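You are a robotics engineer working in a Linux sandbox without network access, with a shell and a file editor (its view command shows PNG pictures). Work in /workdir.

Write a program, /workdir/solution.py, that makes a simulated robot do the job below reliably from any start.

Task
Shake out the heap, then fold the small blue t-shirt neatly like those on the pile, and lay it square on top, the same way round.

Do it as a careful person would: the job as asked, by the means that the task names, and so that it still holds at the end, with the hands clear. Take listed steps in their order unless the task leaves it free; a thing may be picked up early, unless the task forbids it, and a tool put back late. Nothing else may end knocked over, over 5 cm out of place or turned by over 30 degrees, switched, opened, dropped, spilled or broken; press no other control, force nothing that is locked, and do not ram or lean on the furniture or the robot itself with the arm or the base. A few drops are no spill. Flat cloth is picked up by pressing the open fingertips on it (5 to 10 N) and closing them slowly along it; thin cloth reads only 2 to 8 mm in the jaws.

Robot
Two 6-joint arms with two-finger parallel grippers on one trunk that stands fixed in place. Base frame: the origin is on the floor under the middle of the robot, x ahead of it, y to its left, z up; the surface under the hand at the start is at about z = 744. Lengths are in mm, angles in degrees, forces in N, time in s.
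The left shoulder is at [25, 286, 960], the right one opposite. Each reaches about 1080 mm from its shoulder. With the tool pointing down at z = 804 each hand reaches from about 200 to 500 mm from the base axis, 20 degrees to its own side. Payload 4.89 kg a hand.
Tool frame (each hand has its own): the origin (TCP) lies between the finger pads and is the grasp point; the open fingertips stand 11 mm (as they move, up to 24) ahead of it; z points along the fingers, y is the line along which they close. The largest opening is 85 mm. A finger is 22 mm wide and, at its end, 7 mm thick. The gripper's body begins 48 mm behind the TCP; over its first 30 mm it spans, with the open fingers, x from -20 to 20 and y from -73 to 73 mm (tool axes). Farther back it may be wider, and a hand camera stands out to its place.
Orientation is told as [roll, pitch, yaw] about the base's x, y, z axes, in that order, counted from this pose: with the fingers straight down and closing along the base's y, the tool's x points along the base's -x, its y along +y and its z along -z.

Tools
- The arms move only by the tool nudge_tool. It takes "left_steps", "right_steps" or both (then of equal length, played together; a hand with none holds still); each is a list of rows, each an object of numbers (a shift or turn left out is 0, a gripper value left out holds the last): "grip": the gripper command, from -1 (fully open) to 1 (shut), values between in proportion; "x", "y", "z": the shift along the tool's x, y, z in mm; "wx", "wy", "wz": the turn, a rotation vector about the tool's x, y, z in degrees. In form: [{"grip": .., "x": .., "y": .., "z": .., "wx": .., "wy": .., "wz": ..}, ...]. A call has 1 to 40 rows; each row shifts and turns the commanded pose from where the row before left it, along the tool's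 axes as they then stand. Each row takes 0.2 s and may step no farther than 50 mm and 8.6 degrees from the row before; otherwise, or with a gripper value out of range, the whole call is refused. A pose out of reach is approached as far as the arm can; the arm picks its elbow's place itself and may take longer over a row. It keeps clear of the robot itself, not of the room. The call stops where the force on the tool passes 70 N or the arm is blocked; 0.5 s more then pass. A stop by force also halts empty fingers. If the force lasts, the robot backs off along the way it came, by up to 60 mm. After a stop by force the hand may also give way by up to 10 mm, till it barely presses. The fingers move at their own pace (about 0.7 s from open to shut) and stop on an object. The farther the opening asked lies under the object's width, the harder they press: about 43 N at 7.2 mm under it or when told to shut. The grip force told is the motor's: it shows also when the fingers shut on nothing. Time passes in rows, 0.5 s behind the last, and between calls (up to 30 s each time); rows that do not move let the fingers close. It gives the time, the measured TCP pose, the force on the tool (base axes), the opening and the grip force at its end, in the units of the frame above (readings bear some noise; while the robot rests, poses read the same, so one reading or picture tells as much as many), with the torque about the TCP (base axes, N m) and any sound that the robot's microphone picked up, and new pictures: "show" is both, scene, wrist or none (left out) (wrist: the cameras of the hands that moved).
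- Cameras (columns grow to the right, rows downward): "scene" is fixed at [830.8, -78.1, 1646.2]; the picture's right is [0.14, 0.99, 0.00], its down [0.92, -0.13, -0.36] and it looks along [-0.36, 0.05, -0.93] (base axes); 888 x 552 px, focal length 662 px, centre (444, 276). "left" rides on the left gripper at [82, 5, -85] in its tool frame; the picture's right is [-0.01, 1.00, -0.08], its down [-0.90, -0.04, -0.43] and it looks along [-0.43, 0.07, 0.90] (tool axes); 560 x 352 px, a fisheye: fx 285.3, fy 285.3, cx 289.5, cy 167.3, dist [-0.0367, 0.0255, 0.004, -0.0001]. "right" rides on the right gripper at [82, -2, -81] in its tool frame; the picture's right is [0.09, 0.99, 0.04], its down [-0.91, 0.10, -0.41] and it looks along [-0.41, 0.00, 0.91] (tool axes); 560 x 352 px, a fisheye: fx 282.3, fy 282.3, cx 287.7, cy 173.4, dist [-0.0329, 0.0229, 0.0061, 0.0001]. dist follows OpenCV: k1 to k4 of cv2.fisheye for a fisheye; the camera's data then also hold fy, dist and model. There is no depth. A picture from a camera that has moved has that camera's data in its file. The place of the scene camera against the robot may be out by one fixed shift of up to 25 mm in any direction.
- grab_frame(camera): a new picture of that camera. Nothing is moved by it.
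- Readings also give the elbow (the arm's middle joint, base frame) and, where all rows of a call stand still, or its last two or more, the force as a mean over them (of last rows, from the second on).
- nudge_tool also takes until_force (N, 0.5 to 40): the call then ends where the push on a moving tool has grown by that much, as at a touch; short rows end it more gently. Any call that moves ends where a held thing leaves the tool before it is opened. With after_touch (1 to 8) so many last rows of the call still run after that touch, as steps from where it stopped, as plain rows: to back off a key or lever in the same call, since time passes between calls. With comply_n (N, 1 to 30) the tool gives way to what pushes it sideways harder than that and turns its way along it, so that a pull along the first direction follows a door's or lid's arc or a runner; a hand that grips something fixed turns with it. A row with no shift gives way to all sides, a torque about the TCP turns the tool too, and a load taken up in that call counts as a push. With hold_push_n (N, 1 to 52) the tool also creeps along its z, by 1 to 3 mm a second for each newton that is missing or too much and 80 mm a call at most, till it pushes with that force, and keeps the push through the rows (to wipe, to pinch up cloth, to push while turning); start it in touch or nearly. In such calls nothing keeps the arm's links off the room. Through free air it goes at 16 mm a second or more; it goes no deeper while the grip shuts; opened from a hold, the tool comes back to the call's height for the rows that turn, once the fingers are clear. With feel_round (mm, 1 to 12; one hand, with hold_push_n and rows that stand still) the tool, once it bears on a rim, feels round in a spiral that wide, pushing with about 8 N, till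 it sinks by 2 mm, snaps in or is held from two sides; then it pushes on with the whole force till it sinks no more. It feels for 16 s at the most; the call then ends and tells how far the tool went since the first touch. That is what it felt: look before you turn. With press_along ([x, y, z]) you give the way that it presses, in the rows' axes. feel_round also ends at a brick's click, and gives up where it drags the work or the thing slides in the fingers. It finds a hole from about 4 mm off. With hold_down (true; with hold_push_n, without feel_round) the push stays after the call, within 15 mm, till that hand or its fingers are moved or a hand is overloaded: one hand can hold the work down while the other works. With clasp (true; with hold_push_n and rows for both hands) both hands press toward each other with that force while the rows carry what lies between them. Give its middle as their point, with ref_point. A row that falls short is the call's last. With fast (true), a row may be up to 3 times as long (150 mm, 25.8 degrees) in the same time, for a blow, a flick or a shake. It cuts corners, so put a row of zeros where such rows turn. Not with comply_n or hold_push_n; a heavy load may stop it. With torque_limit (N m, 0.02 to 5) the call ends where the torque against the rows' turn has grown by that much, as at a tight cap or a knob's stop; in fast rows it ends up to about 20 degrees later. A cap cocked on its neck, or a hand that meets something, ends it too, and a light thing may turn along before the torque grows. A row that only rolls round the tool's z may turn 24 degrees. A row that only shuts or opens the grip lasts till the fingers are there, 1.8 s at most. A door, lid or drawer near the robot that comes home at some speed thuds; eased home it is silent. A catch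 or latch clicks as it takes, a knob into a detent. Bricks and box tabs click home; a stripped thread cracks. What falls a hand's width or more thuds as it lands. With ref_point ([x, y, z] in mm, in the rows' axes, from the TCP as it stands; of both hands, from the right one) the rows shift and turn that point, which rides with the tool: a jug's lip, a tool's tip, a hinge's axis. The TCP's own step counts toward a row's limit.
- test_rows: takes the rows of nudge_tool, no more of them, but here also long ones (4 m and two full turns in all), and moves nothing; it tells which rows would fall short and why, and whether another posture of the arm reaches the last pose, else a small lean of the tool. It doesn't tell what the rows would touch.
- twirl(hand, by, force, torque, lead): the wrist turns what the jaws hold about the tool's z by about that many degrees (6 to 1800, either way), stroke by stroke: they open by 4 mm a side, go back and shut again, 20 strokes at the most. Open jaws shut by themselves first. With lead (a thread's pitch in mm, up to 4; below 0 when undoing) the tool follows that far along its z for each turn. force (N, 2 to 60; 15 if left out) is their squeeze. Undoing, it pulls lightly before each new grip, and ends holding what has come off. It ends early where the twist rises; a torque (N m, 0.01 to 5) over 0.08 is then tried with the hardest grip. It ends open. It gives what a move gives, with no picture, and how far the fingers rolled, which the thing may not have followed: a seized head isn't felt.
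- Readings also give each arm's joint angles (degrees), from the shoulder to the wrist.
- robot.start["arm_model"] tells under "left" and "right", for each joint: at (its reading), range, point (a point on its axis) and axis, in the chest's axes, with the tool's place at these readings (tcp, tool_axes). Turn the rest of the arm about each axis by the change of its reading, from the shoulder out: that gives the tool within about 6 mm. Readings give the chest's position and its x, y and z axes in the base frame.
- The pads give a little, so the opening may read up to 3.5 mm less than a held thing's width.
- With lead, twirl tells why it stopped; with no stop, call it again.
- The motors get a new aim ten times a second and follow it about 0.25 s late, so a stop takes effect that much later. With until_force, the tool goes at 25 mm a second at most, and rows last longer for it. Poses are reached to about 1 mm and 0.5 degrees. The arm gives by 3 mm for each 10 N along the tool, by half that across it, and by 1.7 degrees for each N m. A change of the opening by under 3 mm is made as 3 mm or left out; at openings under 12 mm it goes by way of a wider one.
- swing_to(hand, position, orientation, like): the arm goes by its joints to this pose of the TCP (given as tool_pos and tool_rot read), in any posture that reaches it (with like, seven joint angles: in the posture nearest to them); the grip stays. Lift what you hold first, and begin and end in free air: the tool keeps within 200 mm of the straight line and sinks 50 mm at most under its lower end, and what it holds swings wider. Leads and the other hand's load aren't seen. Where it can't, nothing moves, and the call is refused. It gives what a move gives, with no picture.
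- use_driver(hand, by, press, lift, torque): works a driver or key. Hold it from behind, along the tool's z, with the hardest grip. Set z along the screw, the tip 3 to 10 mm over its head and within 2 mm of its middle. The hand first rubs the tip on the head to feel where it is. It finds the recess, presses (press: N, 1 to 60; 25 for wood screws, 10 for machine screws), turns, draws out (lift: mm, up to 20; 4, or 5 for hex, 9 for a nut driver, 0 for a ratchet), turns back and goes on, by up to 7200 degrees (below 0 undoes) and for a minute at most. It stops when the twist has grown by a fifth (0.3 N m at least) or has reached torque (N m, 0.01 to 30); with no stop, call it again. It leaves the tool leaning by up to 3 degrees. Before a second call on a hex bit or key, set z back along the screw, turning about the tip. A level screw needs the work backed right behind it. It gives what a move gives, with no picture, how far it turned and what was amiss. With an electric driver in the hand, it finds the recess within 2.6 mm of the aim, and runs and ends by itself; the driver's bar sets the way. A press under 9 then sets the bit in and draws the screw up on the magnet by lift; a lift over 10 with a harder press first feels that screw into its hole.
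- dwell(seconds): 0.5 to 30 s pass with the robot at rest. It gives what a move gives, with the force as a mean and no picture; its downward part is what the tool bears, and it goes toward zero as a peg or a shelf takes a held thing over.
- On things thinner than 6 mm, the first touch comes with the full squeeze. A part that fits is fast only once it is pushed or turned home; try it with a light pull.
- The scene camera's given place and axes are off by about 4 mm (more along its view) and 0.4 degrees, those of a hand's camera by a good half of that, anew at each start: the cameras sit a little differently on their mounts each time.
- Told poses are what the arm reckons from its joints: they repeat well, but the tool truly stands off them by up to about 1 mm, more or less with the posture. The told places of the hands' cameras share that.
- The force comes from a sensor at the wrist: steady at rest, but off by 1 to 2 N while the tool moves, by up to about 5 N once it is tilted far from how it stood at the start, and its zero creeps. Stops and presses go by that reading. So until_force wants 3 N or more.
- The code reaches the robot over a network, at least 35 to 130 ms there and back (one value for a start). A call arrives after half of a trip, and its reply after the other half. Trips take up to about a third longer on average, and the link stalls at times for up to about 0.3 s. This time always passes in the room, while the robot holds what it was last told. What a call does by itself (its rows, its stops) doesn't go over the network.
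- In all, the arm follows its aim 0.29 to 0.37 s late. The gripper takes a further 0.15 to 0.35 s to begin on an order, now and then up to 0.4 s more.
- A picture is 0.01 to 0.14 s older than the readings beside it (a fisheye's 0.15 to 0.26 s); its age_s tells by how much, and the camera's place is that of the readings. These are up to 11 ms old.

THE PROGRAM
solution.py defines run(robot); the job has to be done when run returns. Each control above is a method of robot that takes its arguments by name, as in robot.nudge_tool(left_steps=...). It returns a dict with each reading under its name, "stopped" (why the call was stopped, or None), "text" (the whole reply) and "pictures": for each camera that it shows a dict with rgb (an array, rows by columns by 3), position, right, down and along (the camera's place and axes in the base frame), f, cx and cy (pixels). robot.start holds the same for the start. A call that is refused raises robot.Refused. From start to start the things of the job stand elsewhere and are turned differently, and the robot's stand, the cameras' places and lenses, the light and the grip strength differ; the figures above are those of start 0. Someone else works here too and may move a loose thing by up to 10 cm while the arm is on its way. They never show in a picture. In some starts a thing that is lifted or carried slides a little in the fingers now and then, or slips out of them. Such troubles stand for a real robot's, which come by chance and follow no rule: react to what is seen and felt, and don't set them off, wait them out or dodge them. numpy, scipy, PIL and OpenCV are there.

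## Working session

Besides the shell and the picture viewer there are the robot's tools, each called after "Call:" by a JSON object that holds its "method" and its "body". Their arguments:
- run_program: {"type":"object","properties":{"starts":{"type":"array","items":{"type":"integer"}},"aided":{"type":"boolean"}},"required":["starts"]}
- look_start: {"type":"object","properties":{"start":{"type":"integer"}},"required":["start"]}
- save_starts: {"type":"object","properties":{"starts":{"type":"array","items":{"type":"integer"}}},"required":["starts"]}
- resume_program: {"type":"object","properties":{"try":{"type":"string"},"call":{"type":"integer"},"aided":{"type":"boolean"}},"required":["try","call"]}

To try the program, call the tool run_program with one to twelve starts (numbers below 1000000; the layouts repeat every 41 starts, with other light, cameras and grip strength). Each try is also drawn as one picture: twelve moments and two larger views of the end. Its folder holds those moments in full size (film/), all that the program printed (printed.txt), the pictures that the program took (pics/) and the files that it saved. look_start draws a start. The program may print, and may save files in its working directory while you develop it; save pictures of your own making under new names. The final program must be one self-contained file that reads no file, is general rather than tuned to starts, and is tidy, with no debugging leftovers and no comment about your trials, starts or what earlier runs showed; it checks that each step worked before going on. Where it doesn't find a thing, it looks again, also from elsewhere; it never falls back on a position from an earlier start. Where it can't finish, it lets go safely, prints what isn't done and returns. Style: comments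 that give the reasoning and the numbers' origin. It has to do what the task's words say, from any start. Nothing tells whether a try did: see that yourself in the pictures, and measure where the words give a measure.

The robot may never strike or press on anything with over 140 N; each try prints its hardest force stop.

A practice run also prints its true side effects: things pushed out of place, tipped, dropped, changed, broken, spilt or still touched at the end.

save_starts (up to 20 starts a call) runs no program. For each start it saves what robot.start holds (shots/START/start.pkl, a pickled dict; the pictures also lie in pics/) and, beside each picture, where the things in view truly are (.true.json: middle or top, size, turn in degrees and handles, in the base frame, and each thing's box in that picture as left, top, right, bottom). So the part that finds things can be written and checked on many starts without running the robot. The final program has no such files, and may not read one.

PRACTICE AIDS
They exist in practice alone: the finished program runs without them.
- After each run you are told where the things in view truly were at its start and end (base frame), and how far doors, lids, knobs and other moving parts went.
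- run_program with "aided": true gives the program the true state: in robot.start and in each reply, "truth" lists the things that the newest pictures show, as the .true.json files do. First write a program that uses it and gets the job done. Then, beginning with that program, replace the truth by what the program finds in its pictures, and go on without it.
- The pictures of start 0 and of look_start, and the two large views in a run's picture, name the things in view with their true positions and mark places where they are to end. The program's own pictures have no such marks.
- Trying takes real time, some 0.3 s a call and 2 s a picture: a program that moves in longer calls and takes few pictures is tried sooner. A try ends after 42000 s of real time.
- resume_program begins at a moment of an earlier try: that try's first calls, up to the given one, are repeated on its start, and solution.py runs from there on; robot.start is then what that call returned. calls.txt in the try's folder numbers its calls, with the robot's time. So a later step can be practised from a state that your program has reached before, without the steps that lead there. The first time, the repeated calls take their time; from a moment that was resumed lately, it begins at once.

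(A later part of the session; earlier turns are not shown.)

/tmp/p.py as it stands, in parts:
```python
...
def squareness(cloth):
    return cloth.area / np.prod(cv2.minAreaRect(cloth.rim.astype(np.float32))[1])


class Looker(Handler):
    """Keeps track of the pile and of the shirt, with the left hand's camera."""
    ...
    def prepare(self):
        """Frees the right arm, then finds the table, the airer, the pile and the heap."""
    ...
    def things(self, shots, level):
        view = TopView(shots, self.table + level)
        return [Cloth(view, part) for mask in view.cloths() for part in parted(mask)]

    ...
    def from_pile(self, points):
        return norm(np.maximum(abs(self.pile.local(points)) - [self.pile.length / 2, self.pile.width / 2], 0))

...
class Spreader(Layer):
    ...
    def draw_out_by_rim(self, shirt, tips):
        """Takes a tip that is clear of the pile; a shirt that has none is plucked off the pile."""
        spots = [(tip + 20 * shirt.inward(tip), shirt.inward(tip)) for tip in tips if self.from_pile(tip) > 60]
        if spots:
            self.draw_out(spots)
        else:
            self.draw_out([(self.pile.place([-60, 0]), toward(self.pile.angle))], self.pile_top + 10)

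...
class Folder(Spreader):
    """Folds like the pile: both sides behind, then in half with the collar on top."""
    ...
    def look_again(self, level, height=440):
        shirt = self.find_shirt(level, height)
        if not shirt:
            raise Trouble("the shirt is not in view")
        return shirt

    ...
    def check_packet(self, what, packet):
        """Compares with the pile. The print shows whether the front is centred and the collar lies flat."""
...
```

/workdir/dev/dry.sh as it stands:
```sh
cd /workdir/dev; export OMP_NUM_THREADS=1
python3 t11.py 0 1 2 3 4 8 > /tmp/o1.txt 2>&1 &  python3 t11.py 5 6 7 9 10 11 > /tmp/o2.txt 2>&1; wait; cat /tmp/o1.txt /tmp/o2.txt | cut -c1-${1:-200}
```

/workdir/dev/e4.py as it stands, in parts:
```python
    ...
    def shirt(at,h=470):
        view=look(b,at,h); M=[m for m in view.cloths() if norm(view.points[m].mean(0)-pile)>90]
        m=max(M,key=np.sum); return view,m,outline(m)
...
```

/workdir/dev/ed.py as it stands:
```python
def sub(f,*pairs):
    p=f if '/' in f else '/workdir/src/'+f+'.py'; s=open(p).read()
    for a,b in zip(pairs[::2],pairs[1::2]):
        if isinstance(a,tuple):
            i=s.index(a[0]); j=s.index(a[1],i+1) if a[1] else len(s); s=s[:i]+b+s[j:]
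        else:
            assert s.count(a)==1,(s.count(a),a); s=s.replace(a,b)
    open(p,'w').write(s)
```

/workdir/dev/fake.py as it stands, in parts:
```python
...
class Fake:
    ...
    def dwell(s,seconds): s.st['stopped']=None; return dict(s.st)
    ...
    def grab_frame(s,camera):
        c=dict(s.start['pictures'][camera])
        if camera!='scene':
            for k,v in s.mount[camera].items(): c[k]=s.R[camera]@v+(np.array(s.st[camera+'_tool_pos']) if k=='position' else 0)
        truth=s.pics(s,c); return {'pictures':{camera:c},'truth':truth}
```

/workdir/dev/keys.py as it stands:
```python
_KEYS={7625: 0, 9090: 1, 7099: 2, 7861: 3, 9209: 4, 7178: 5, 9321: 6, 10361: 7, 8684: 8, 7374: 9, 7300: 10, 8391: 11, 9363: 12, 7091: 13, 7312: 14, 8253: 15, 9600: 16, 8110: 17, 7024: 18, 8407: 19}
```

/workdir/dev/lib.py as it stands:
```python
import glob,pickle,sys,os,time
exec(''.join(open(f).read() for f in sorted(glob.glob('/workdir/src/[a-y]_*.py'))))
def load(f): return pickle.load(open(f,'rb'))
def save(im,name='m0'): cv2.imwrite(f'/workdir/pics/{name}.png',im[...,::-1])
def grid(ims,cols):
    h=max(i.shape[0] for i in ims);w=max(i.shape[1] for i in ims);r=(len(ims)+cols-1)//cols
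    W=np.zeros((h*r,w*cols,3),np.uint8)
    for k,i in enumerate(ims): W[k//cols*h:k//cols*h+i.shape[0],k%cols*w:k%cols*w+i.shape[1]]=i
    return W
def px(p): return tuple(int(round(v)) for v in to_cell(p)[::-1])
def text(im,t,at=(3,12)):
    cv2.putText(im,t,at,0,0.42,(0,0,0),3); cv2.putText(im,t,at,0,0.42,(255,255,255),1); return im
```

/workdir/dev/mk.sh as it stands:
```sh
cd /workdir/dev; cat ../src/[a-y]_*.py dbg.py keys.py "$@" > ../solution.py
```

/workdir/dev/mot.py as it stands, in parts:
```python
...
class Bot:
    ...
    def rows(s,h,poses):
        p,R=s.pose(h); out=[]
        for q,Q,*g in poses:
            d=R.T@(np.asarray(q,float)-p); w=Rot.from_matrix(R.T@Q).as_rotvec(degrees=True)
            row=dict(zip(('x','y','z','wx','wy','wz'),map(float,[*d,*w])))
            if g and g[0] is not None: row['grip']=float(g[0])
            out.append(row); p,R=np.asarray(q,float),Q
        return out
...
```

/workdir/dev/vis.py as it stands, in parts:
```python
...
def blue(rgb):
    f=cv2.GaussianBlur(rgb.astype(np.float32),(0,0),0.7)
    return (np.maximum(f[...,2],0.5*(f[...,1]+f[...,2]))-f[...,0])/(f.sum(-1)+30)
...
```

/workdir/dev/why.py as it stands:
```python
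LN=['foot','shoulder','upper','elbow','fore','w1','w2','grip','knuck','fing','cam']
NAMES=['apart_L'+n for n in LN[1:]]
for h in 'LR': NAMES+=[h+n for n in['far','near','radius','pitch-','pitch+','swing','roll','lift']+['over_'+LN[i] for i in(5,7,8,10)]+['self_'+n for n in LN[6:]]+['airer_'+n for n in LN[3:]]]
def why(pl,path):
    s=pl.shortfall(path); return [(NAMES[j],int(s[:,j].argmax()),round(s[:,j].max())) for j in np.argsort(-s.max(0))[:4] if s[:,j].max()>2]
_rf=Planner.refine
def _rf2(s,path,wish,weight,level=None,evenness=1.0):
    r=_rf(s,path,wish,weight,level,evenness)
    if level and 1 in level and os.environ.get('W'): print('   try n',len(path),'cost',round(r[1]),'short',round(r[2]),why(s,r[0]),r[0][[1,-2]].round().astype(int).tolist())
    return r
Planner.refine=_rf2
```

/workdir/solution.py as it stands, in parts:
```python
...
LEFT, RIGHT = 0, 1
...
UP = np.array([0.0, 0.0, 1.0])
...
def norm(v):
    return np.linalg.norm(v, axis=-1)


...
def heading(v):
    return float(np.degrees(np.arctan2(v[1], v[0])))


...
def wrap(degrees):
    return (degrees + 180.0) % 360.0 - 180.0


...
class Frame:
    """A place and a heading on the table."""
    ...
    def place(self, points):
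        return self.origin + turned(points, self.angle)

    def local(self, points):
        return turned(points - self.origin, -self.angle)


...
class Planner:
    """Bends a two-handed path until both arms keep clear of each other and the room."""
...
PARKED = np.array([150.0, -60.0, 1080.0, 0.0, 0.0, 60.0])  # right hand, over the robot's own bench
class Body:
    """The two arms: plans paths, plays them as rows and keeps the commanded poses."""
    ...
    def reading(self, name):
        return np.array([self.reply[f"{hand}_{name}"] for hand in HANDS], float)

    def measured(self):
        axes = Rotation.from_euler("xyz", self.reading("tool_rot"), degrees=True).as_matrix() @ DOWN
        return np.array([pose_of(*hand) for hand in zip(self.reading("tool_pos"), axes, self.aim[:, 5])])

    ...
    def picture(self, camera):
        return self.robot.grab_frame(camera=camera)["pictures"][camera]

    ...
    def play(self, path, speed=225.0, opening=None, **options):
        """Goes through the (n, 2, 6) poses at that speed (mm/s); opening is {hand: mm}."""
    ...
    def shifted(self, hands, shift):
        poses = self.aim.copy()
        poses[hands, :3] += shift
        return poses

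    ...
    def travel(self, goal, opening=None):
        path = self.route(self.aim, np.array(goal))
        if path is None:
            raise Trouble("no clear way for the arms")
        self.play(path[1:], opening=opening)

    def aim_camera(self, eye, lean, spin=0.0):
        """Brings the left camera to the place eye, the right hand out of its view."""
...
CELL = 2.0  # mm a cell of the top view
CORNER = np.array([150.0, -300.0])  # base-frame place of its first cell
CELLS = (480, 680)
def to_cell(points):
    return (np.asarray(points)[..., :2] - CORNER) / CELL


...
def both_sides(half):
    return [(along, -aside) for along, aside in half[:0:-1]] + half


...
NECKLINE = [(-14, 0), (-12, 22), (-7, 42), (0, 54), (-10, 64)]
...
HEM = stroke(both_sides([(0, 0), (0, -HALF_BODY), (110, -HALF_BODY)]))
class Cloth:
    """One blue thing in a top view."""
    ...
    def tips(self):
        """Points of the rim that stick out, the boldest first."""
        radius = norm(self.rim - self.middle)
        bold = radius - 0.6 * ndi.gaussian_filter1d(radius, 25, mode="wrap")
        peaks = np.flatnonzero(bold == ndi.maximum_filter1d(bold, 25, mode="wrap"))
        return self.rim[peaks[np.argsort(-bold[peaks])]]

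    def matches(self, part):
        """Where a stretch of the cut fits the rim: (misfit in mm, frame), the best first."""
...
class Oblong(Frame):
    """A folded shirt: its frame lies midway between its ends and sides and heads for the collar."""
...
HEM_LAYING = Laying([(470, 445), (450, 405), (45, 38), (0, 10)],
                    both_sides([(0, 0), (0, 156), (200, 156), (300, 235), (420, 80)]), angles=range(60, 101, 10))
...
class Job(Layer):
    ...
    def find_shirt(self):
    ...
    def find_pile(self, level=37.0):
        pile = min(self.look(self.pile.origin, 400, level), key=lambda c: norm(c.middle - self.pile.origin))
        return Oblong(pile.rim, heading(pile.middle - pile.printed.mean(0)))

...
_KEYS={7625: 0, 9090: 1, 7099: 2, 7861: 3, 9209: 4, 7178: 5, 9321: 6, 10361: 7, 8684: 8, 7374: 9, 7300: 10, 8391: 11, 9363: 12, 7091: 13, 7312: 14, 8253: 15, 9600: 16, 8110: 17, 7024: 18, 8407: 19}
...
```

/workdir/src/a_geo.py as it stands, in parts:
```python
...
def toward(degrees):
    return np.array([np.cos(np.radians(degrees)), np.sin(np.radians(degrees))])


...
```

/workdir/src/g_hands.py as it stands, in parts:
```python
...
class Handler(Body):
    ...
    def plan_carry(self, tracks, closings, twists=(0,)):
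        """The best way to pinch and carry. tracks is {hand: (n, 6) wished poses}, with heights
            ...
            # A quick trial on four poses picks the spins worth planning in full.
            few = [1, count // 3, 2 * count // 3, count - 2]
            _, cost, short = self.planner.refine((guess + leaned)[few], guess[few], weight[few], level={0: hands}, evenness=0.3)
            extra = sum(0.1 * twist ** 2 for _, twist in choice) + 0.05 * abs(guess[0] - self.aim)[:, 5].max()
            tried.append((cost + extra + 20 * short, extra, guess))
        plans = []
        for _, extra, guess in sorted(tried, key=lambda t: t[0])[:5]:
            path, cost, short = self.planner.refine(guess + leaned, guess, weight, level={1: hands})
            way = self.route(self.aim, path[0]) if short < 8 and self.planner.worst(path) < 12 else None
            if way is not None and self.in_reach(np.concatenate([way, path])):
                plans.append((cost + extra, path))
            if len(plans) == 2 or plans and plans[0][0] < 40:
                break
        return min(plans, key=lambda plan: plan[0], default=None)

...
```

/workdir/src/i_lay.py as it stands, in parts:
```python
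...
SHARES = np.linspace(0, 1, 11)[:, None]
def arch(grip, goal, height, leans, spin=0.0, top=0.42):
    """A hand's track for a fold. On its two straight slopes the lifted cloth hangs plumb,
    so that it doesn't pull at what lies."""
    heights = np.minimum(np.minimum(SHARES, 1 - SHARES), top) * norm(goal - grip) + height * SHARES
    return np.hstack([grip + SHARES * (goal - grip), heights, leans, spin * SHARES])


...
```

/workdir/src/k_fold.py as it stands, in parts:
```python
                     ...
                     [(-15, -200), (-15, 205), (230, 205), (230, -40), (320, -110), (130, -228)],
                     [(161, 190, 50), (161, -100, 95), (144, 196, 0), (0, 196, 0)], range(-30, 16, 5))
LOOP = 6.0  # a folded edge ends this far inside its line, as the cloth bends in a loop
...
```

```bash
cd /workdir/dev; cat > dbg.py <<'EOF'
# ---- development logging
import time as _time, pickle as _pickle, os as _os, traceback as _tb
_LOG=open("log.txt","w"); _T0=_time.time(); _N=[0]; _TRUTH={}; _B=[None]; LENIENT=[]
np.set_printoptions(precision=1,suppress=True,linewidth=200)
def log(*a): print(f"[{_time.time()-_T0:.0f}s]",*a,flush=True,file=_LOG)
def _note(r):
    for t in r.get('truth') or []:
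        if t['name'].startswith('small'): _TRUTH['shirt']=t
    P=[t for t in r.get('truth') or [] if t['name'].startswith('folded')]
    if P: _TRUTH['pile']=P
def dump(tag,**k):
    _N[0]+=1; _pickle.dump(dict(k,truth=dict(_TRUTH)),open(f'd{_N[0]:03d}_{tag}.pkl','wb')); log('dump',_N[0],tag)
def wrapm(cls,name,before=None,after=None):
    f=getattr(cls,name)
    def g(s,*a,**k):
        if before: before(s,*a,**k)
        r=f(s,*a,**k)
        if after: after(s,r,*a,**k)
        return r
    setattr(cls,name,g)
def _sent(s,_,rows,**o):
    _B[0]=s; r=s.reply; H=list(rows); m=s.measured()
    log(f"  clk {r['clock']} n={len(rows[H[0]])} {o or ''}",*[f"{'LR'[h]} {m[h].round(1).tolist()} F{s.reading('force')[h].tolist()} w{s.reading('grip_width')[h]}" for h in H],(r['stopped'] or '')[:70])
wrapm(Body,'send',after=_sent)
def _pic(s,camera):
    _B[0]=s; r=s.robot.grab_frame(camera=camera); _note(r); return r['pictures'][camera]
Body.picture=_pic
wrapm(Looker,'shots',after=lambda s,r,*a:dump('look',shots=r,table=s.table))
wrapm(Looker,'scene_shots',after=lambda s,r:dump('scene',shots=r,table=s.table))
wrapm(Looker,'pile_moved',after=lambda s,r:log('pile_moved',r,s.scene_shift))
wrapm(Body,'in_reach',after=lambda s,ok,path:ok or log('NOT IN REACH',path[[len(path)//2,-1]].round().tolist()))
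wrapm(Handler,'plan_carry',after=lambda s,p,*a,**k:log('plan',p and (round(p[0]),p[1][[1,-2]].round().astype(int).tolist())))
def hook(s,tag): dump('hang_'+tag,left=s.picture('left'),right=s.picture('right'),scene=s.picture('scene'),aim=s.aim.copy())
def tr(b,tag,f=None):
    t=_TRUTH.get('shirt'); f=f or Frame([0,0],0); g=lambda P:np.c_[f.local(np.array(P)[:,:2]),np.array(P)[:,2]-b.table].round().astype(int).tolist()
    if t: log('TR',tag,'top',round(t['top_z']-b.table),'own',g(t['own_corners']),'neck,c',g([t['neck'],t['centre']]),'box',g(t['corners']))
    if tag=='result' and 'pile' in _TRUTH: log('TR pile',[(g([p['centre']]),g(p['corners'])) for p in _TRUTH['pile']])
wrapm(Looker,'find_pile',after=lambda s,r,*a:log('PILE',r[0].origin,*[round(float(x),1) for x in(r[0].angle,r[0].length,r[0].width,r[1])],'fill',round(r[0].fill,2),'print',r[0].printed.mean(0)))
wrapm(Looker,'prepare',after=lambda s,r:(log('table',s.table,'bars',vars(s.planner.airer)),_pickle.dump(dict(table=s.table,airer=vars(s.planner.airer),pile=vars(s.pile),top=s.pile_top,shift=s.scene_shift),open('state.pkl','wb'))))
wrapm(Spreader,'find_hem',after=lambda s,r,shirt,last:log('HEM',last,bool(r),'area',shirt.area,'print',shirt.print_area,'whole',shirt.whole,[round(float(m[0]),1) for m in shirt.matches(HEM)[:2]],r and _TRUTH and r.local(np.array(_TRUTH['shirt']['own_corners'])[:2,:2]).round().tolist()))
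def _act(name): return lambda s,*a,**k:log('ACT',name,s.reply['clock'])
for _n,_l in dict(draw_out='draw',spread_roughly='rough',fold_first_side='first',fold_second_side='second',fold_in_half='half',stack='carry').items(): wrapm(Folder,_n,before=_act(_l))
wrapm(Folder,'spread_by_hem',before=lambda s,sh,hem,l,fl:log('ACT','hem' if l is HEM_LAYING else 'swap',s.reply['clock'],fl))
wrapm(Folder,'recover',before=lambda s,t:log('TROUBLE',t,_tb.format_exc()))
_dm=demand
def demand(what,**l):
    log('CHECK',what,*[f"{n}={v:.0f}{'' if a<=v<=b else '!'}" for n,(v,a,b) in l.items()])
    if not any(w in what for w in LENIENT): _dm(what,**l)
EOF
cat > e8.py <<'EOF'
ATTEMPTS=3
VARIANT=dict(half=89,tipin=18,cuff=0,hopen=32,hsweep=0,hinge=26,short=6,htilt=0,brush=32,back=70,inset=24,sweep=14,tilt=25,opening=44,droop=35,drag=0,press=0)
OPT=dict(cuff=[0,1],hsweep=[0,0,16,16],htilt=[0,0,8,8],hinge=[26,32,26],brush=[32]*8+[0]*4,back=[65,80,55],drag=[0,0,0,15,15,15],inset=[24,24,18,24],sweep=[14,14,8,20])
LENIENT+=['not neat','not square']
def sides(b,c,h=150): dump('side',cams=[b.aim_camera(np.array([*(c+d),b.table+h+50]),l) for d,l in(([0,230],(-20,-55)),([230,60],(-70,-10)))])
wrapm(Folder,'fold_second_side',after=lambda s,r,*a:tr(s,'strip',r))
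_fh=Folder.fold_in_half
def _fh2(b,strip):
    o=_fh(b,strip); tr(b,'packet',o)
    if VARIANT['press']:
        for y in(-52,0,52):
            b.travel([[*o.place([20-o.length/2,y]),b.table+70,0,0,wrap(2*o.angle)/2],PARKED],opening={LEFT:30.}); b.play([b.shifted([LEFT],-45*UP)])
            b.play([b.shifted([LEFT],-45*UP)],speed=25,until_force=18); b.robot.dwell(seconds=1); b.play([b.shifted([LEFT],70*UP)])
        o=Oblong(b.look_again(18,380),o.angle); b.check_packet('pressed not neat',o); tr(b,'pressed',o)
    return o
Folder.fold_in_half=_fh2
def _done(b,r,packet):
    tr(b,'result',b.pile); sides(b,b.pile.origin); log('DONE',b.reply['clock'])
    if VARIANT['pluck']:
        s=b.find_shirt(); b.draw_out_by_rim(s,s.tips() if s else []); b.find_pile(b.pile.origin); tr(b,'result',b.pile)
wrapm(Folder,'stack',after=_done)
wrapm(Looker,'pile_moved',after=lambda b,r:tr(b,'over',Frame(b.aim[:,:2].mean(0),heading(b.aim[0]-b.aim[1])-90)))
class _Late(Exception): pass
def _late(s,*a):
    if s.reply['clock']>400: raise _Late()
wrapm(Folder,'find_hem',before=_late)
_run=run
def run(robot):
    h=int(abs(robot.start['left_tool_pos'][0])*10+abs(robot.start['left_tool_pos'][1])*10); k=_KEYS.get(h,h)
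    VARIANT.update({n:v[k%len(v)] for n,v in OPT.items()},press=k in(1,8,10),pluck=k in(0,8)); log(k,VARIANT); _note(robot.start)
    try: _run(robot)
    except _Late: log('LATE')
EOF
cat > t11.py <<'EOF'
"""Dry run of the whole program on drawn shirts: t11.py STARTS"""
import os,fake,pickle,sys,numpy as np
os.makedirs('/tmp/w'+str(os.getpid()),exist_ok=True); src=open('../solution.py').read(); L=pickle.load(open('layouts.pkl','rb')); os.chdir('/tmp/w'+str(os.getpid())); exec(compile(src,'/workdir/solution.py','exec'))
def dump(*a,**k): pass
exec(open('/workdir/dev/why.py').read())
CUT=np.array(both_sides(NECKLINE+[(-115,247),(-191,193),(-178,156),(-430,156)]),float)
class V: pass
def drawn(poly,pr=None):
    v=V(); v.points=np.moveaxis(np.indices(CELLS),0,-1)*CELL+CORNER; m=np.zeros(CELLS,np.uint8); cv2.fillPoly(m,[to_cell(poly)[:,::-1].round().astype(np.int32)],1)
    v.seen=np.ones(CELLS,bool); v.blue=m*0.2
    if pr is not None: v.blue[norm(v.points-pr)<36]=-0.1
    return Cloth(v,m>0)
def rect(f,l,w,pr=None): return drawn(f.place(np.array([[1,1],[-1,1],[-1,-1],[1,-1]])*[l/2,w/2]),pr and f.place(pr))
def home(b): b.aim_camera(np.array([*b.expected,b.table+440]),(4,0))
S={}
for n in('draw_out','spread_roughly','spread_by_hem','fold_first_side','fold_second_side','fold_in_half','stack'): wrapm(Folder,n,before=lambda s,*a,n=n:S.update(act=n,a=a))
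_c=cheapest
def cheapest(p): S['plan']=_c(p); return S['plan']
def shirt_now(b,*_):
    home(b); act,a=S['act'],S['a']; P=CUT+[430,0]; Q=P.copy(); Q[:,0]=np.minimum(Q[:,0],320)
    if act is None: return drawn(np.array([[650,100],[750,100],[750,250],[650,250]]))
    if act=='draw_out': return drawn(np.array([[490,320],[430,500],[480,770],[560,500]]))
    if act=='spread_roughly': return drawn(Frame(b.held.mean(0)+300*b.trail,heading(-b.trail)).place(Q))
    if act=='spread_by_hem':
        f=Frame(b.held.mean(0)-12*b.trail,heading(b.trail)); S['n']+=1
        return drawn(f.place(P),f.place([270,0]) if S['n']>2 else None) if a[2] is HEM_LAYING else drawn(f.place(Q),f.place([250,0]) if S['n']<2 else None)
    if act=='fold_first_side': s=S['plan'].site; P=CUT+[232,82]; P[:,1]=np.maximum(P[:,1],0); return drawn(Frame(s.place([-12,0]),s.angle-90).place(P))
    if act=='fold_second_side': return rect(Frame(a[1].place([14,83]),a[1].angle),436,166)
    if act=='fold_in_half': return rect(Frame(a[0].place([-112,0]),a[0].angle+180),212,172,[-50,0])
def prep(b):
    l=S['l']; b.planner.table=l['table']; b.play([[[560,450,1100,0,0,0],PARKED]]); b.planner.airer=Frame(*l['airer']) if 'airer' in l else Frame(l['bars'][0,0,:2],heading(l['bars'][1,1]-l['bars'][0,1]))
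    b.pile=Oblong(rect(Frame(l['c'],l['az']),216,176,[-50,0]),l['az']); b.pile_top=41; b.expected=np.array([700,150.])
    b.find_pile=lambda n,lv=None:(b.aim_camera(np.array([*n,b.table+400]),(4,0)),(b.pile,80 if lv else 41))[1]
Looker.prepare=prep; Looker.find_shirt=shirt_now; ATTEMPTS=1
for k in map(int,sys.argv[1:]):
    S.update(act=None,a=None,l=L[k],n=0); _LOG.flush(); n0=len(open('log.txt').readlines()); print('---',k); run(fake.Fake(k,lambda *a:[])); _LOG.flush()
    T=[l.split('] ',1)[1].strip() for l in open('log.txt').readlines()[n0:] if l[0]=='[']
    if os.environ.get('V'): print('\n'.join(t for t in T if 'clk' not in t))
    else: print(' '.join(t.split()[1].strip('(,') for t in T if t[:4] in('plan','ACT ')),[t for t in T if 'LATE' in t or '!' in t])
EOF
sh mk.sh e8.py; sh dry.sh 400
cat > t18.py <<'EOF'
from lib import *
import re
for k in range(12):
    D=[load(f'../runs/008_start{k}/d00{i}_look.pkl') for i in(1,2)]; b=Looker.__new__(Looker); b.planner=Planner(D[0]['table']); it=iter(D); b.shots=lambda *a:next(it)['shots']
    C=b.things(D[0]['shots'],30); p=max((c for c in C if c.print_area>1500),key=squareness); o,top=b.find_pile(p.middle)
    print(k,[(round(squareness(c),2),c.print_area) for c in C],np.round([*o.origin,o.angle,o.length,o.width,o.taper,o.bulge,100*o.fill,top,*o.printed.mean(0)],1).tolist())
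EOF
python3 t18.py | sed 's/np.float64//g'
```

```text
--- 0
The shirt lies folded on the pile.
draw 2 rough 7 swap 18 hem 73 swap 66 hem 84 first 55 second None 63 half 201 carry 57 draw 2 []
--- 1
The shirt lies folded on the pile.
draw 2 rough 14 swap 29 hem 75 swap 70 hem 92 first 84 second 73 half 190 carry 52 []
--- 2
The shirt lies folded on the pile.
draw 2 rough 9 swap 29 hem 67 swap 43 hem 70 first 53 second 110 half 300 carry 104 []
--- 3
The shirt lies folded on the pile.
draw 2 rough 5 swap 15 hem 48 swap 19 hem 53 first 56 second 82 half 264 carry 30 []
--- 4
The shirt lies folded on the pile.
draw 2 rough 13 swap 27 hem 87 swap 107 hem 105 first 117 second 100 half 216 carry 87 []
--- 8
Trying anew: the fold is out of reach.
Not done: the shirt is not folded neatly on the pile.
draw 2 rough 14 swap 25 hem 80 swap 195 hem 85 first 132 second 102 half None None None []
--- 5
The shirt lies folded on the pile.
draw 2 rough 3 swap 11 hem 45 swap 10 hem 48 first 78 second 65 half 166 carry 28 []
--- 6
The shirt lies folded on the pile.
draw 2 rough 14 swap 26 hem 86 swap 221 hem 97 first 138 second 103 half None 156 carry 78 []
--- 7
The shirt lies folded on the pile.
draw 2 rough 3 swap 25 hem 40 swap 36 hem 45 first 113 second 75 half None 141 carry 9 []
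--- 9
The shirt lies folded on the pile.
draw 2 rough 18 swap 29 hem 100 swap 212 hem 90 first 112 second 75 half 371 carry 36 []
--- 10
The shirt lies folded on the pile.
draw 2 rough 9 swap 23 hem 49 swap 16 hem 50 first 80 second 54 half 208 carry 16 []
--- 11
The shirt lies folded on the pile.
draw 2 rough 17 swap 24 hem 82 swap 105 hem 138 first 63 second 88 half 393 carry 98 []
0 [((0.94), 5532.0), ((0.75), 4.0)] [420.1, -47.6, -54.7, 218.9, 180.7, 22.3, 2.9, 95.4, 35.3, -55.7, 2.6]
1 [((0.94), 5584.0), ((0.77), 1868.0)] [373.9, 1.9, 1.6, 217.7, 177.6, 22.7, 3.5, 95.7, 35.4, -56.2, 2.2]
2 [((0.94), 6056.0), ((0.72), 0.0)] [413.9, -52.1, -12.5, 216.9, 178.4, 22.7, 3.7, 95.9, 37.9, -55.0, 2.8]
3 [((0.94), 5912.0), ((0.75), 0.0)] [378.5, -41.8, -4.1, 216.4, 178.7, 23.0, 3.5, 95.4, 40.6, -55.0, 2.8]
4 [((0.92), 5336.0), ((0.74), 112.0)] [427.6, 22.4, 33.9, 216.1, 178.1, 20.0, 2.9, 95.6, 41.5, -54.9, 1.7]
5 [((0.94), 5932.0), ((0.73), 20.0)] [444.6, -0.5, -1.8, 217.7, 179.8, 21.8, 3.7, 95.7, 37.0, -54.8, 2.6]
6 [((0.91), 5668.0), ((0.75), 200.0)] [409.5, 43.3, 33.2, 219.4, 180.2, 24.2, 3.4, 95.4, 32.8, -56.6, 2.8]
7 [((0.93), 5800.0), ((0.75), 64.0)] [453.8, 39.9, -8.2, 218.1, 179.1, 21.2, 3.3, 95.6, 37.2, -55.7, 2.2]
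8 [((0.93), 6008.0), ((0.77), 24.0)] [417.1, 68.3, -2.5, 217.9, 179.7, 20.2, 3.5, 95.8, 37.4, -54.9, 2.5]
9 [((0.93), 5648.0), ((0.78), 76.0)] [490.0, 44.9, -26.0, 218.5, 178.6, 21.7, 3.0, 95.7, 34.3, -56.8, 2.6]
10 [((0.93), 5760.0), ((0.75), 4.0)] [537.3, -0.3, -58.1, 216.3, 178.5, 22.2, 3.0, 95.7, 36.9, -55.0, 2.5]
11 [((0.94), 5740.0), ((0.65), 72.0)] [384.6, -31.8, -2.0, 217.9, 178.6, 22.2, 3.1, 96.0, 35.3, -55.5, 2.9]
```

```bash
cd /workdir/dev; export OMP_NUM_THREADS=1; W=1 python3 t11.py 8 2>&1 | tail -19 | cut -c1-290; V=1 python3 t11.py 9 11 2>&1 | grep -A1 -E "ACT (half|second|carry)" | grep plan
```

```text
   try n 13 cost 98 short 0 [] [[[647, 170, 738, 0, 0, -25], [338, 219, 738, 0, 0, 155]], [[693, 271, 756, -12, -27, -25], [453, 472, 756, 5, 13, 155]]]
   try n 13 cost 304 short 9 [('apart_Lshoulder', 1, 4), ('Lnear', 1, 2)] [[[366, 526, 738, -4, 4, -95], [312, 408, 738, -2, 42, -95]], [[709, 369, 760, -29, 7, -96], [655, 251, 760, 9, 4, -91]]]
   try n 13 cost 324 short 10 [('apart_Lshoulder', 1, 5)] [[[366, 526, 738, -3, 1, -115], [312, 408, 738, -3, 42, -95]], [[709, 369, 760, -23, 11, -115], [655, 251, 760, 10, 4, -93]]]
   try n 13 cost 354 short 12 [('apart_Lupper', 1, 3), ('Rfar', 1, 2), ('apart_Lcam', 1, 2)] [[[366, 526, 738, -26, -25, 45], [312, 408, 738, -15, -6, 45]], [[709, 369, 760, -31, -4, 44], [655, 251, 760, 16, 10, 45]]]
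   try n 13 cost 386 short 12 [('apart_Lshoulder', 1, 6), ('Rover_cam', 1, 5)] [[[366, 526, 738, -7, -11, 65], [312, 408, 738, -4, 43, -95]], [[709, 369, 760, -34, -7, 66], [655, 251, 760, 0, -1, -96]]]
   try n 13 cost 483 short 15 [('apart_Lshoulder', 1, 6), ('Rfar', 1, 5)] [[[366, 526, 738, -13, -22, -115], [312, 408, 738, -17, -6, 45]], [[709, 369, 760, -19, 12, -115], [655, 251, 760, 19, 14, 45]]]
   try n 13 cost 304 short 9 [('apart_Lshoulder', 1, 4), ('Lnear', 1, 2)] [[[366, 526, 738, -4, 4, -95], [312, 408, 738, -2, 42, -95]], [[709, 369, 760, -29, 7, -96], [655, 251, 760, 9, 4, -91]]]
   try n 13 cost 324 short 10 [('apart_Lshoulder', 1, 5)] [[[366, 526, 738, -3, 1, -115], [312, 408, 738, -3, 42, -95]], [[709, 369, 760, -23, 11, -115], [655, 251, 760, 10, 4, -93]]]
   try n 13 cost 354 short 12 [('apart_Lupper', 1, 3), ('Rfar', 1, 2), ('apart_Lcam', 1, 2)] [[[366, 526, 738, -26, -25, 45], [312, 408, 738, -15, -6, 45]], [[709, 369, 760, -31, -4, 44], [655, 251, 760, 16, 10, 45]]]
   try n 13 cost 386 short 12 [('apart_Lshoulder', 1, 6), ('Rover_cam', 1, 5)] [[[366, 526, 738, -7, -11, 65], [312, 408, 738, -4, 43, -95]], [[709, 369, 760, -34, -7, 66], [655, 251, 760, 0, -1, -96]]]
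   try n 13 cost 483 short 15 [('apart_Lshoulder', 1, 6), ('Rfar', 1, 5)] [[[366, 526, 738, -13, -22, -115], [312, 408, 738, -17, -6, 45]], [[709, 369, 760, -19, 12, -115], [655, 251, 760, 19, 14, 45]]]
   try n 13 cost 304 short 9 [('apart_Lshoulder', 1, 4), ('Lnear', 1, 2)] [[[366, 526, 738, -4, 4, -95], [312, 408, 738, -2, 42, -95]], [[709, 369, 760, -29, 7, -96], [655, 251, 760, 9, 4, -91]]]
   try n 13 cost 324 short 10 [('apart_Lshoulder', 1, 5)] [[[366, 526, 738, -3, 1, -115], [312, 408, 738, -3, 42, -95]], [[709, 369, 760, -23, 11, -115], [655, 251, 760, 10, 4, -93]]]
   try n 13 cost 354 short 12 [('apart_Lupper', 1, 3), ('Rfar', 1, 2), ('apart_Lcam', 1, 2)] [[[366, 526, 738, -26, -25, 45], [312, 408, 738, -15, -6, 45]], [[709, 369, 760, -31, -4, 44], [655, 251, 760, 16, 10, 45]]]
   try n 13 cost 386 short 12 [('apart_Lshoulder', 1, 6), ('Rover_cam', 1, 5)] [[[366, 526, 738, -7, -11, 65], [312, 408, 738, -4, 43, -95]], [[709, 369, 760, -34, -7, 66], [655, 251, 760, 0, -1, -96]]]
   try n 13 cost 483 short 15 [('apart_Lshoulder', 1, 6), ('Rfar', 1, 5)] [[[366, 526, 738, -13, -22, -115], [312, 408, 738, -17, -6, 45]], [[709, 369, 760, -19, 12, -115], [655, 251, 760, 19, 14, 45]]]
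Trying anew: the fold is out of reach.
Not done: the shirt is not folded neatly on the pile.
draw 2 rough 14 swap 25 hem 80 swap 195 hem 85 first 132 second 102 half None None None []
plan (75, [[[647, 150, 745, 0, 0, -25], [371, 200, 745, 3, 1, 189]], [[692, 249, 763, -11, -27, -25], [473, 424, 763, 4, 5, 121]]])
plan (371, [[[366, 506, 745, -4, 2, -95], [312, 388, 745, -1, 41, -95]], [[709, 349, 767, -24, 7, -96], [655, 231, 767, 15, 3, -92]]])
plan (36, [[[693, 353, 745, -10, -23, -25], [641, 241, 745, 23, 17, -25]], [[545, 90, 800, -7, -24, -17], [509, -29, 800, 19, 19, -17]]])
plan (88, [[[622, 64, 746, 2, -1, -29], [352, 139, 746, 5, 2, 25]], [[678, 164, 764, -16, -30, -29], [473, 355, 764, 8, -12, -43]]])
plan (393, [[[388, 435, 746, 0, -13, -119], [324, 322, 746, 11, 40, -99]], [[718, 250, 768, -18, 4, -120], [654, 137, 768, 23, -19, -97]]])
plan (98, [[[696, 260, 746, -12, -22, -29], [637, 151, 746, 44, 5, 151]], [[439, 29, 801, 0, -25, -1], [437, -95, 801, 12, 19, 181]]])
```

```bash
cd /workdir/dev; sed -i 's/(144, 196, 0), (0, 196, 0)\], range/(144, 196, 0), (0, 196, 0), (144, -196, 0), (0, -196, 0)], range/' ../src/k_fold.py; sh mk.sh e8.py; V=1 sh dry.sh | grep -A3 -E "ACT (half)|^---" | grep -E "plan|^---"| grep -v "plan (2," | paste -s -d' ' | sed 's/--- /\n/g'
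```

```text
0 plan (201, [[[374, 423, 744, -4, -6, -119], [310, 309, 744, 4, 29, -99]], [[732, 223, 768, -6, -3, -121], [668, 109, 768, 32, -18, -96]]]) 
1 plan (190, [[[399, 460, 744, 1, 2, -119], [335, 346, 744, 3, 24, 81]], [[747, 266, 768, 4, -8, -117], [683, 152, 768, 32, -12, 81]]]) 
2 plan (300, [[[388, 415, 733, 0, -16, -119], [324, 302, 733, 13, 36, -99]], [[746, 215, 757, 5, -7, -121], [682, 101, 757, 41, -18, -96]]]) 
3 plan (264, [[[388, 415, 746, 0, -15, 61], [324, 302, 746, 14, 38, -99]], [[746, 215, 770, -10, -10, 62], [682, 101, 770, 31, -10, -102]]]) 
4 plan (216, [[[399, 500, 743, -14, -26, -119], [335, 386, 743, -11, -7, 41]], [[747, 306, 767, 1, -15, -120], [683, 192, 767, 27, -8, 39]]]) 
8 plan None plan None plan None 
5 plan (166, [[[366, 466, 744, -4, -6, -115], [312, 348, 744, 2, 39, -95]], [[738, 296, 768, -9, -3, -116], [684, 178, 768, 17, -1, -92]]]) 
6 plan None plan (156, [[[408, 515, 740, -14, -25, -119], [344, 402, 740, -9, -6, 41]], [[766, 315, 764, -13, -10, -118], [702, 201, 764, 20, -15, 41]]]) 
7 plan None plan (141, [[[386, 497, 743, 0, 0, -115], [332, 379, 743, 2, 35, -95]], [[747, 331, 767, -7, 4, -113], [694, 214, 767, 19, 4, -92]]]) 
9 plan (371, [[[366, 506, 745, -4, 2, -95], [312, 388, 745, -1, 41, -95]], [[709, 349, 767, -24, 7, -96], [655, 231, 767, 15, 3, -92]]]) 
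10 plan (181, [[[374, 465, 742, 2, -19, -105], [341, 339, 742, 4, 34, -85]], [[729, 372, 764, -31, 2, -106], [696, 246, 764, -2, 6, -82]]]) 
11 plan (393, [[[388, 435, 746, 0, -13, -119], [324, 322, 746, 11, 40, -99]], [[718, 250, 768, -18, 4, -120], [654, 137, 768, 23, -19, -97]]])
```

```bash
cd /workdir/dev; sed -i 's/, (144, -196, 0), (0, -196, 0)\], range/], range/' ../src/k_fold.py; sh mk.sh e8.py; cat > t19.py <<'EOF'
import sys; A=sys.argv[1:]; sys.argv=sys.argv[:1]; exec(open('t11.py').read())
for k in map(int,A):
  S.update(l=L[k]); b=Folder(fake.Fake(k,lambda *a:[]),744); b.prepare(); print('---',k,b.pile.origin,vars(b.planner.airer))
  for ang in (140,155,170):
    print('heading',ang,' y=',list(range(260,420,40)))
    for x in range(490,620,30):
        row=[]
        for y in range(260,420,40):
            f=Frame([x,y],ang); back=-toward(ang)
            tr_=[np.vstack([arch(g,o,22,(0*(1-SHARES)-25*SHARES**2)*back),[*o+32*back,24,0,0,0]]) for g,o in zip(f.place([[195,-65],[195,65]]),f.place([[-175,-65],[-175,65]]))]
            p=b.plan_carry(dict(enumerate(tr_)),{0:ang,1:ang},(0,-20,20)); row.append(('%4d'%p[0] if p else '   -')+('*' if b.from_pile(rect(f,440,170).rim).min()<50 else ' '))
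        print(x,*row)
EOF
export OMP_NUM_THREADS=1; (python3 t19.py 8 > /tmp/o1.txt 2>&1 & python3 t19.py 11 > /tmp/o2.txt 2>&1; wait); paste /tmp/o1.txt /tmp/o2.txt
```

```text
--- 8 [417.  64.] {'origin': array([ 652., -116.]), 'angle': 13.399999999999999}	--- 11 [386. -32.] {'origin': array([ 604., -226.]), 'angle': -6.000000000000003}
heading 140  y= [260, 300, 340, 380]	heading 140  y= [260, 300, 340, 380]
490  335*  315*    -*    - 	490  311   321     -     - 
520  221*  260*  210     - 	520  266   217   249     - 
550  188*  147*  162   234 	550  217   206   217   239 
580  176*  203   109    97 	580  212   230   147   127 
610  220   176   104   105 	610  200   225   147   123 
heading 155  y= [260, 300, 340, 380]	heading 155  y= [260, 300, 340, 380]
490  234*  284*    -     - 	490  279   334     -     - 
520  197*  191*  222   336 	520  221   221   254   361 
550  181*  173   174   201 	550  196   191   162   212 
580  159*  162   146    95 	580  177   160   143   102 
610  191*  143   123   133 	610  190   164   129   122 
heading 170  y= [260, 300, 340, 380]	heading 170  y= [260, 300, 340, 380]
490  224*  215   262   310 	490  279   229   288   375 
520  150*  147   185   172 	520  152   142   163   171 
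550  149*  106    90   112 	550  130    86    81   108 
580  169*  126    84   100 	580  122   104    81    76 
610  138*  134   124   116 	610  137   118   100    97 
```

```bash
cd /workdir/dev; python3 - <<'EOF'
from ed import sub
sub('k_fold',"[(-15, -200), (-15, 205), (230, 205), (230, -40), (320, -110), (130, -228)]","[(-15, -200), (-15, 205), (230, 205), (230, -40), (320, -110), (150, -245)]")
EOF
sh mk.sh e8.py; V=1 sh dry.sh | grep -A3 -E "ACT (half)|^---" | grep -E "plan|^---"| grep -v "plan (2," | paste -s -d' ' | sed 's/--- /\n/g'; cat /tmp/o1.txt /tmp/o2.txt | grep -A2 -E "ACT (first|second|carry)|^---" | grep -E "plan|^---|ACT [fsc]" | sed 's/, \[\[\[.*//; s/ACT \([a-z]*\).*/\1/; s/plan (*//' | paste -s -d' ' | sed 's/--- /\n/g'
```

```text
0 plan (197, [[[394, 443, 744, -7, -11, 61], [330, 329, 744, 4, 26, 81]], [[752, 243, 768, -8, -16, 64], [688, 129, 768, 29, -17, 79]]]) 
1 plan (190, [[[399, 460, 744, 1, 2, -119], [335, 346, 744, 3, 24, 81]], [[747, 266, 768, 4, -8, -117], [683, 152, 768, 32, -12, 81]]]) 
2 plan (241, [[[408, 415, 733, 3, -11, -119], [344, 302, 733, 11, 25, -99]], [[766, 215, 757, -1, -4, -120], [702, 101, 757, 38, -23, -96]]]) 
3 plan (196, [[[408, 415, 746, 3, -10, -119], [344, 302, 746, 11, 25, -99]], [[766, 215, 770, -1, -6, -121], [702, 101, 770, 32, -12, -96]]]) 
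4 plan (165, [[[365, 488, 743, -3, -6, -110], [321, 365, 743, -2, 33, -90]], [[739, 352, 767, -11, -9, -112], [695, 230, 767, 19, -5, -86]]]) 
8 plan (175, [[[414, 523, 738, -14, -24, -119], [350, 409, 738, -8, -5, 41]], [[744, 338, 760, -25, 9, -119], [680, 225, 760, 12, -4, 41]]]) 
5 plan (165, [[[394, 483, 744, -14, -26, -119], [330, 369, 744, -12, -7, 41]], [[752, 283, 768, -2, -23, -123], [688, 169, 768, 5, -6, 37]]]) 
6 plan None plan (156, [[[408, 515, 740, -14, -25, -119], [344, 402, 740, -9, -6, 41]], [[766, 315, 764, -13, -10, -118], [702, 201, 764, 20, -15, 41]]]) 
7 plan (196, [[[406, 497, 743, 5, -5, -115], [352, 379, 743, 8, 40, -95]], [[767, 331, 767, -11, -3, -114], [714, 214, 767, 15, 0, -92]]]) 
9 plan (230, [[[359, 510, 745, -3, -4, -110], [316, 388, 745, -3, 41, -90]], [[715, 381, 767, -32, 2, -112], [671, 259, 767, 4, -1, -87]]]) 
10 plan (181, [[[374, 465, 742, 2, -19, -105], [341, 339, 742, 4, 34, -85]], [[729, 372, 764, -31, 2, -106], [696, 246, 764, -2, 6, -82]]]) 
11 plan (265, [[[408, 415, 746, 3, -9, -119], [344, 302, 746, 10, 23, 81]], [[738, 230, 768, -29, 5, -118], [674, 117, 768, 12, -32, 80]]])

0 first 70 second None 73 carry 51 
1 first 84 second 73 carry 52 
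2 first 57 second 64 carry 148 
3 first 58 second 68 carry 37 
4 first 102 second 74 carry 89 
8 first 149 second 119 carry 42 
5 first 99 second 87 carry 25 
6 first 138 second 103 carry 78 
7 first 119 second 78 carry 8 
9 first 119 second 77 carry 41 
10 first 88 second 66 carry 15 
11 first 58 second 67 carry 164
```

```bash
cd /workdir/dev; sed -i 's/if short < 8 and self.planner.worst(path) < 12/if short < 11 and self.planner.worst(path) < 13/' ../src/g_hands.py; sed -i 's/press=k in(1,8,10),pluck=k in(0,8)/press=k in(9,14,19),pluck=k in(8,13)/' e8.py; sh mk.sh e8.py; OMP_NUM_THREADS=1 python3 t11.py 9 | cut -c1-300
```

```text
--- 9
The shirt lies folded on the pile.
draw 2 rough 18 swap 29 hem 100 swap 201 hem 90 first 119 second 77 half 230 carry 41 []
```

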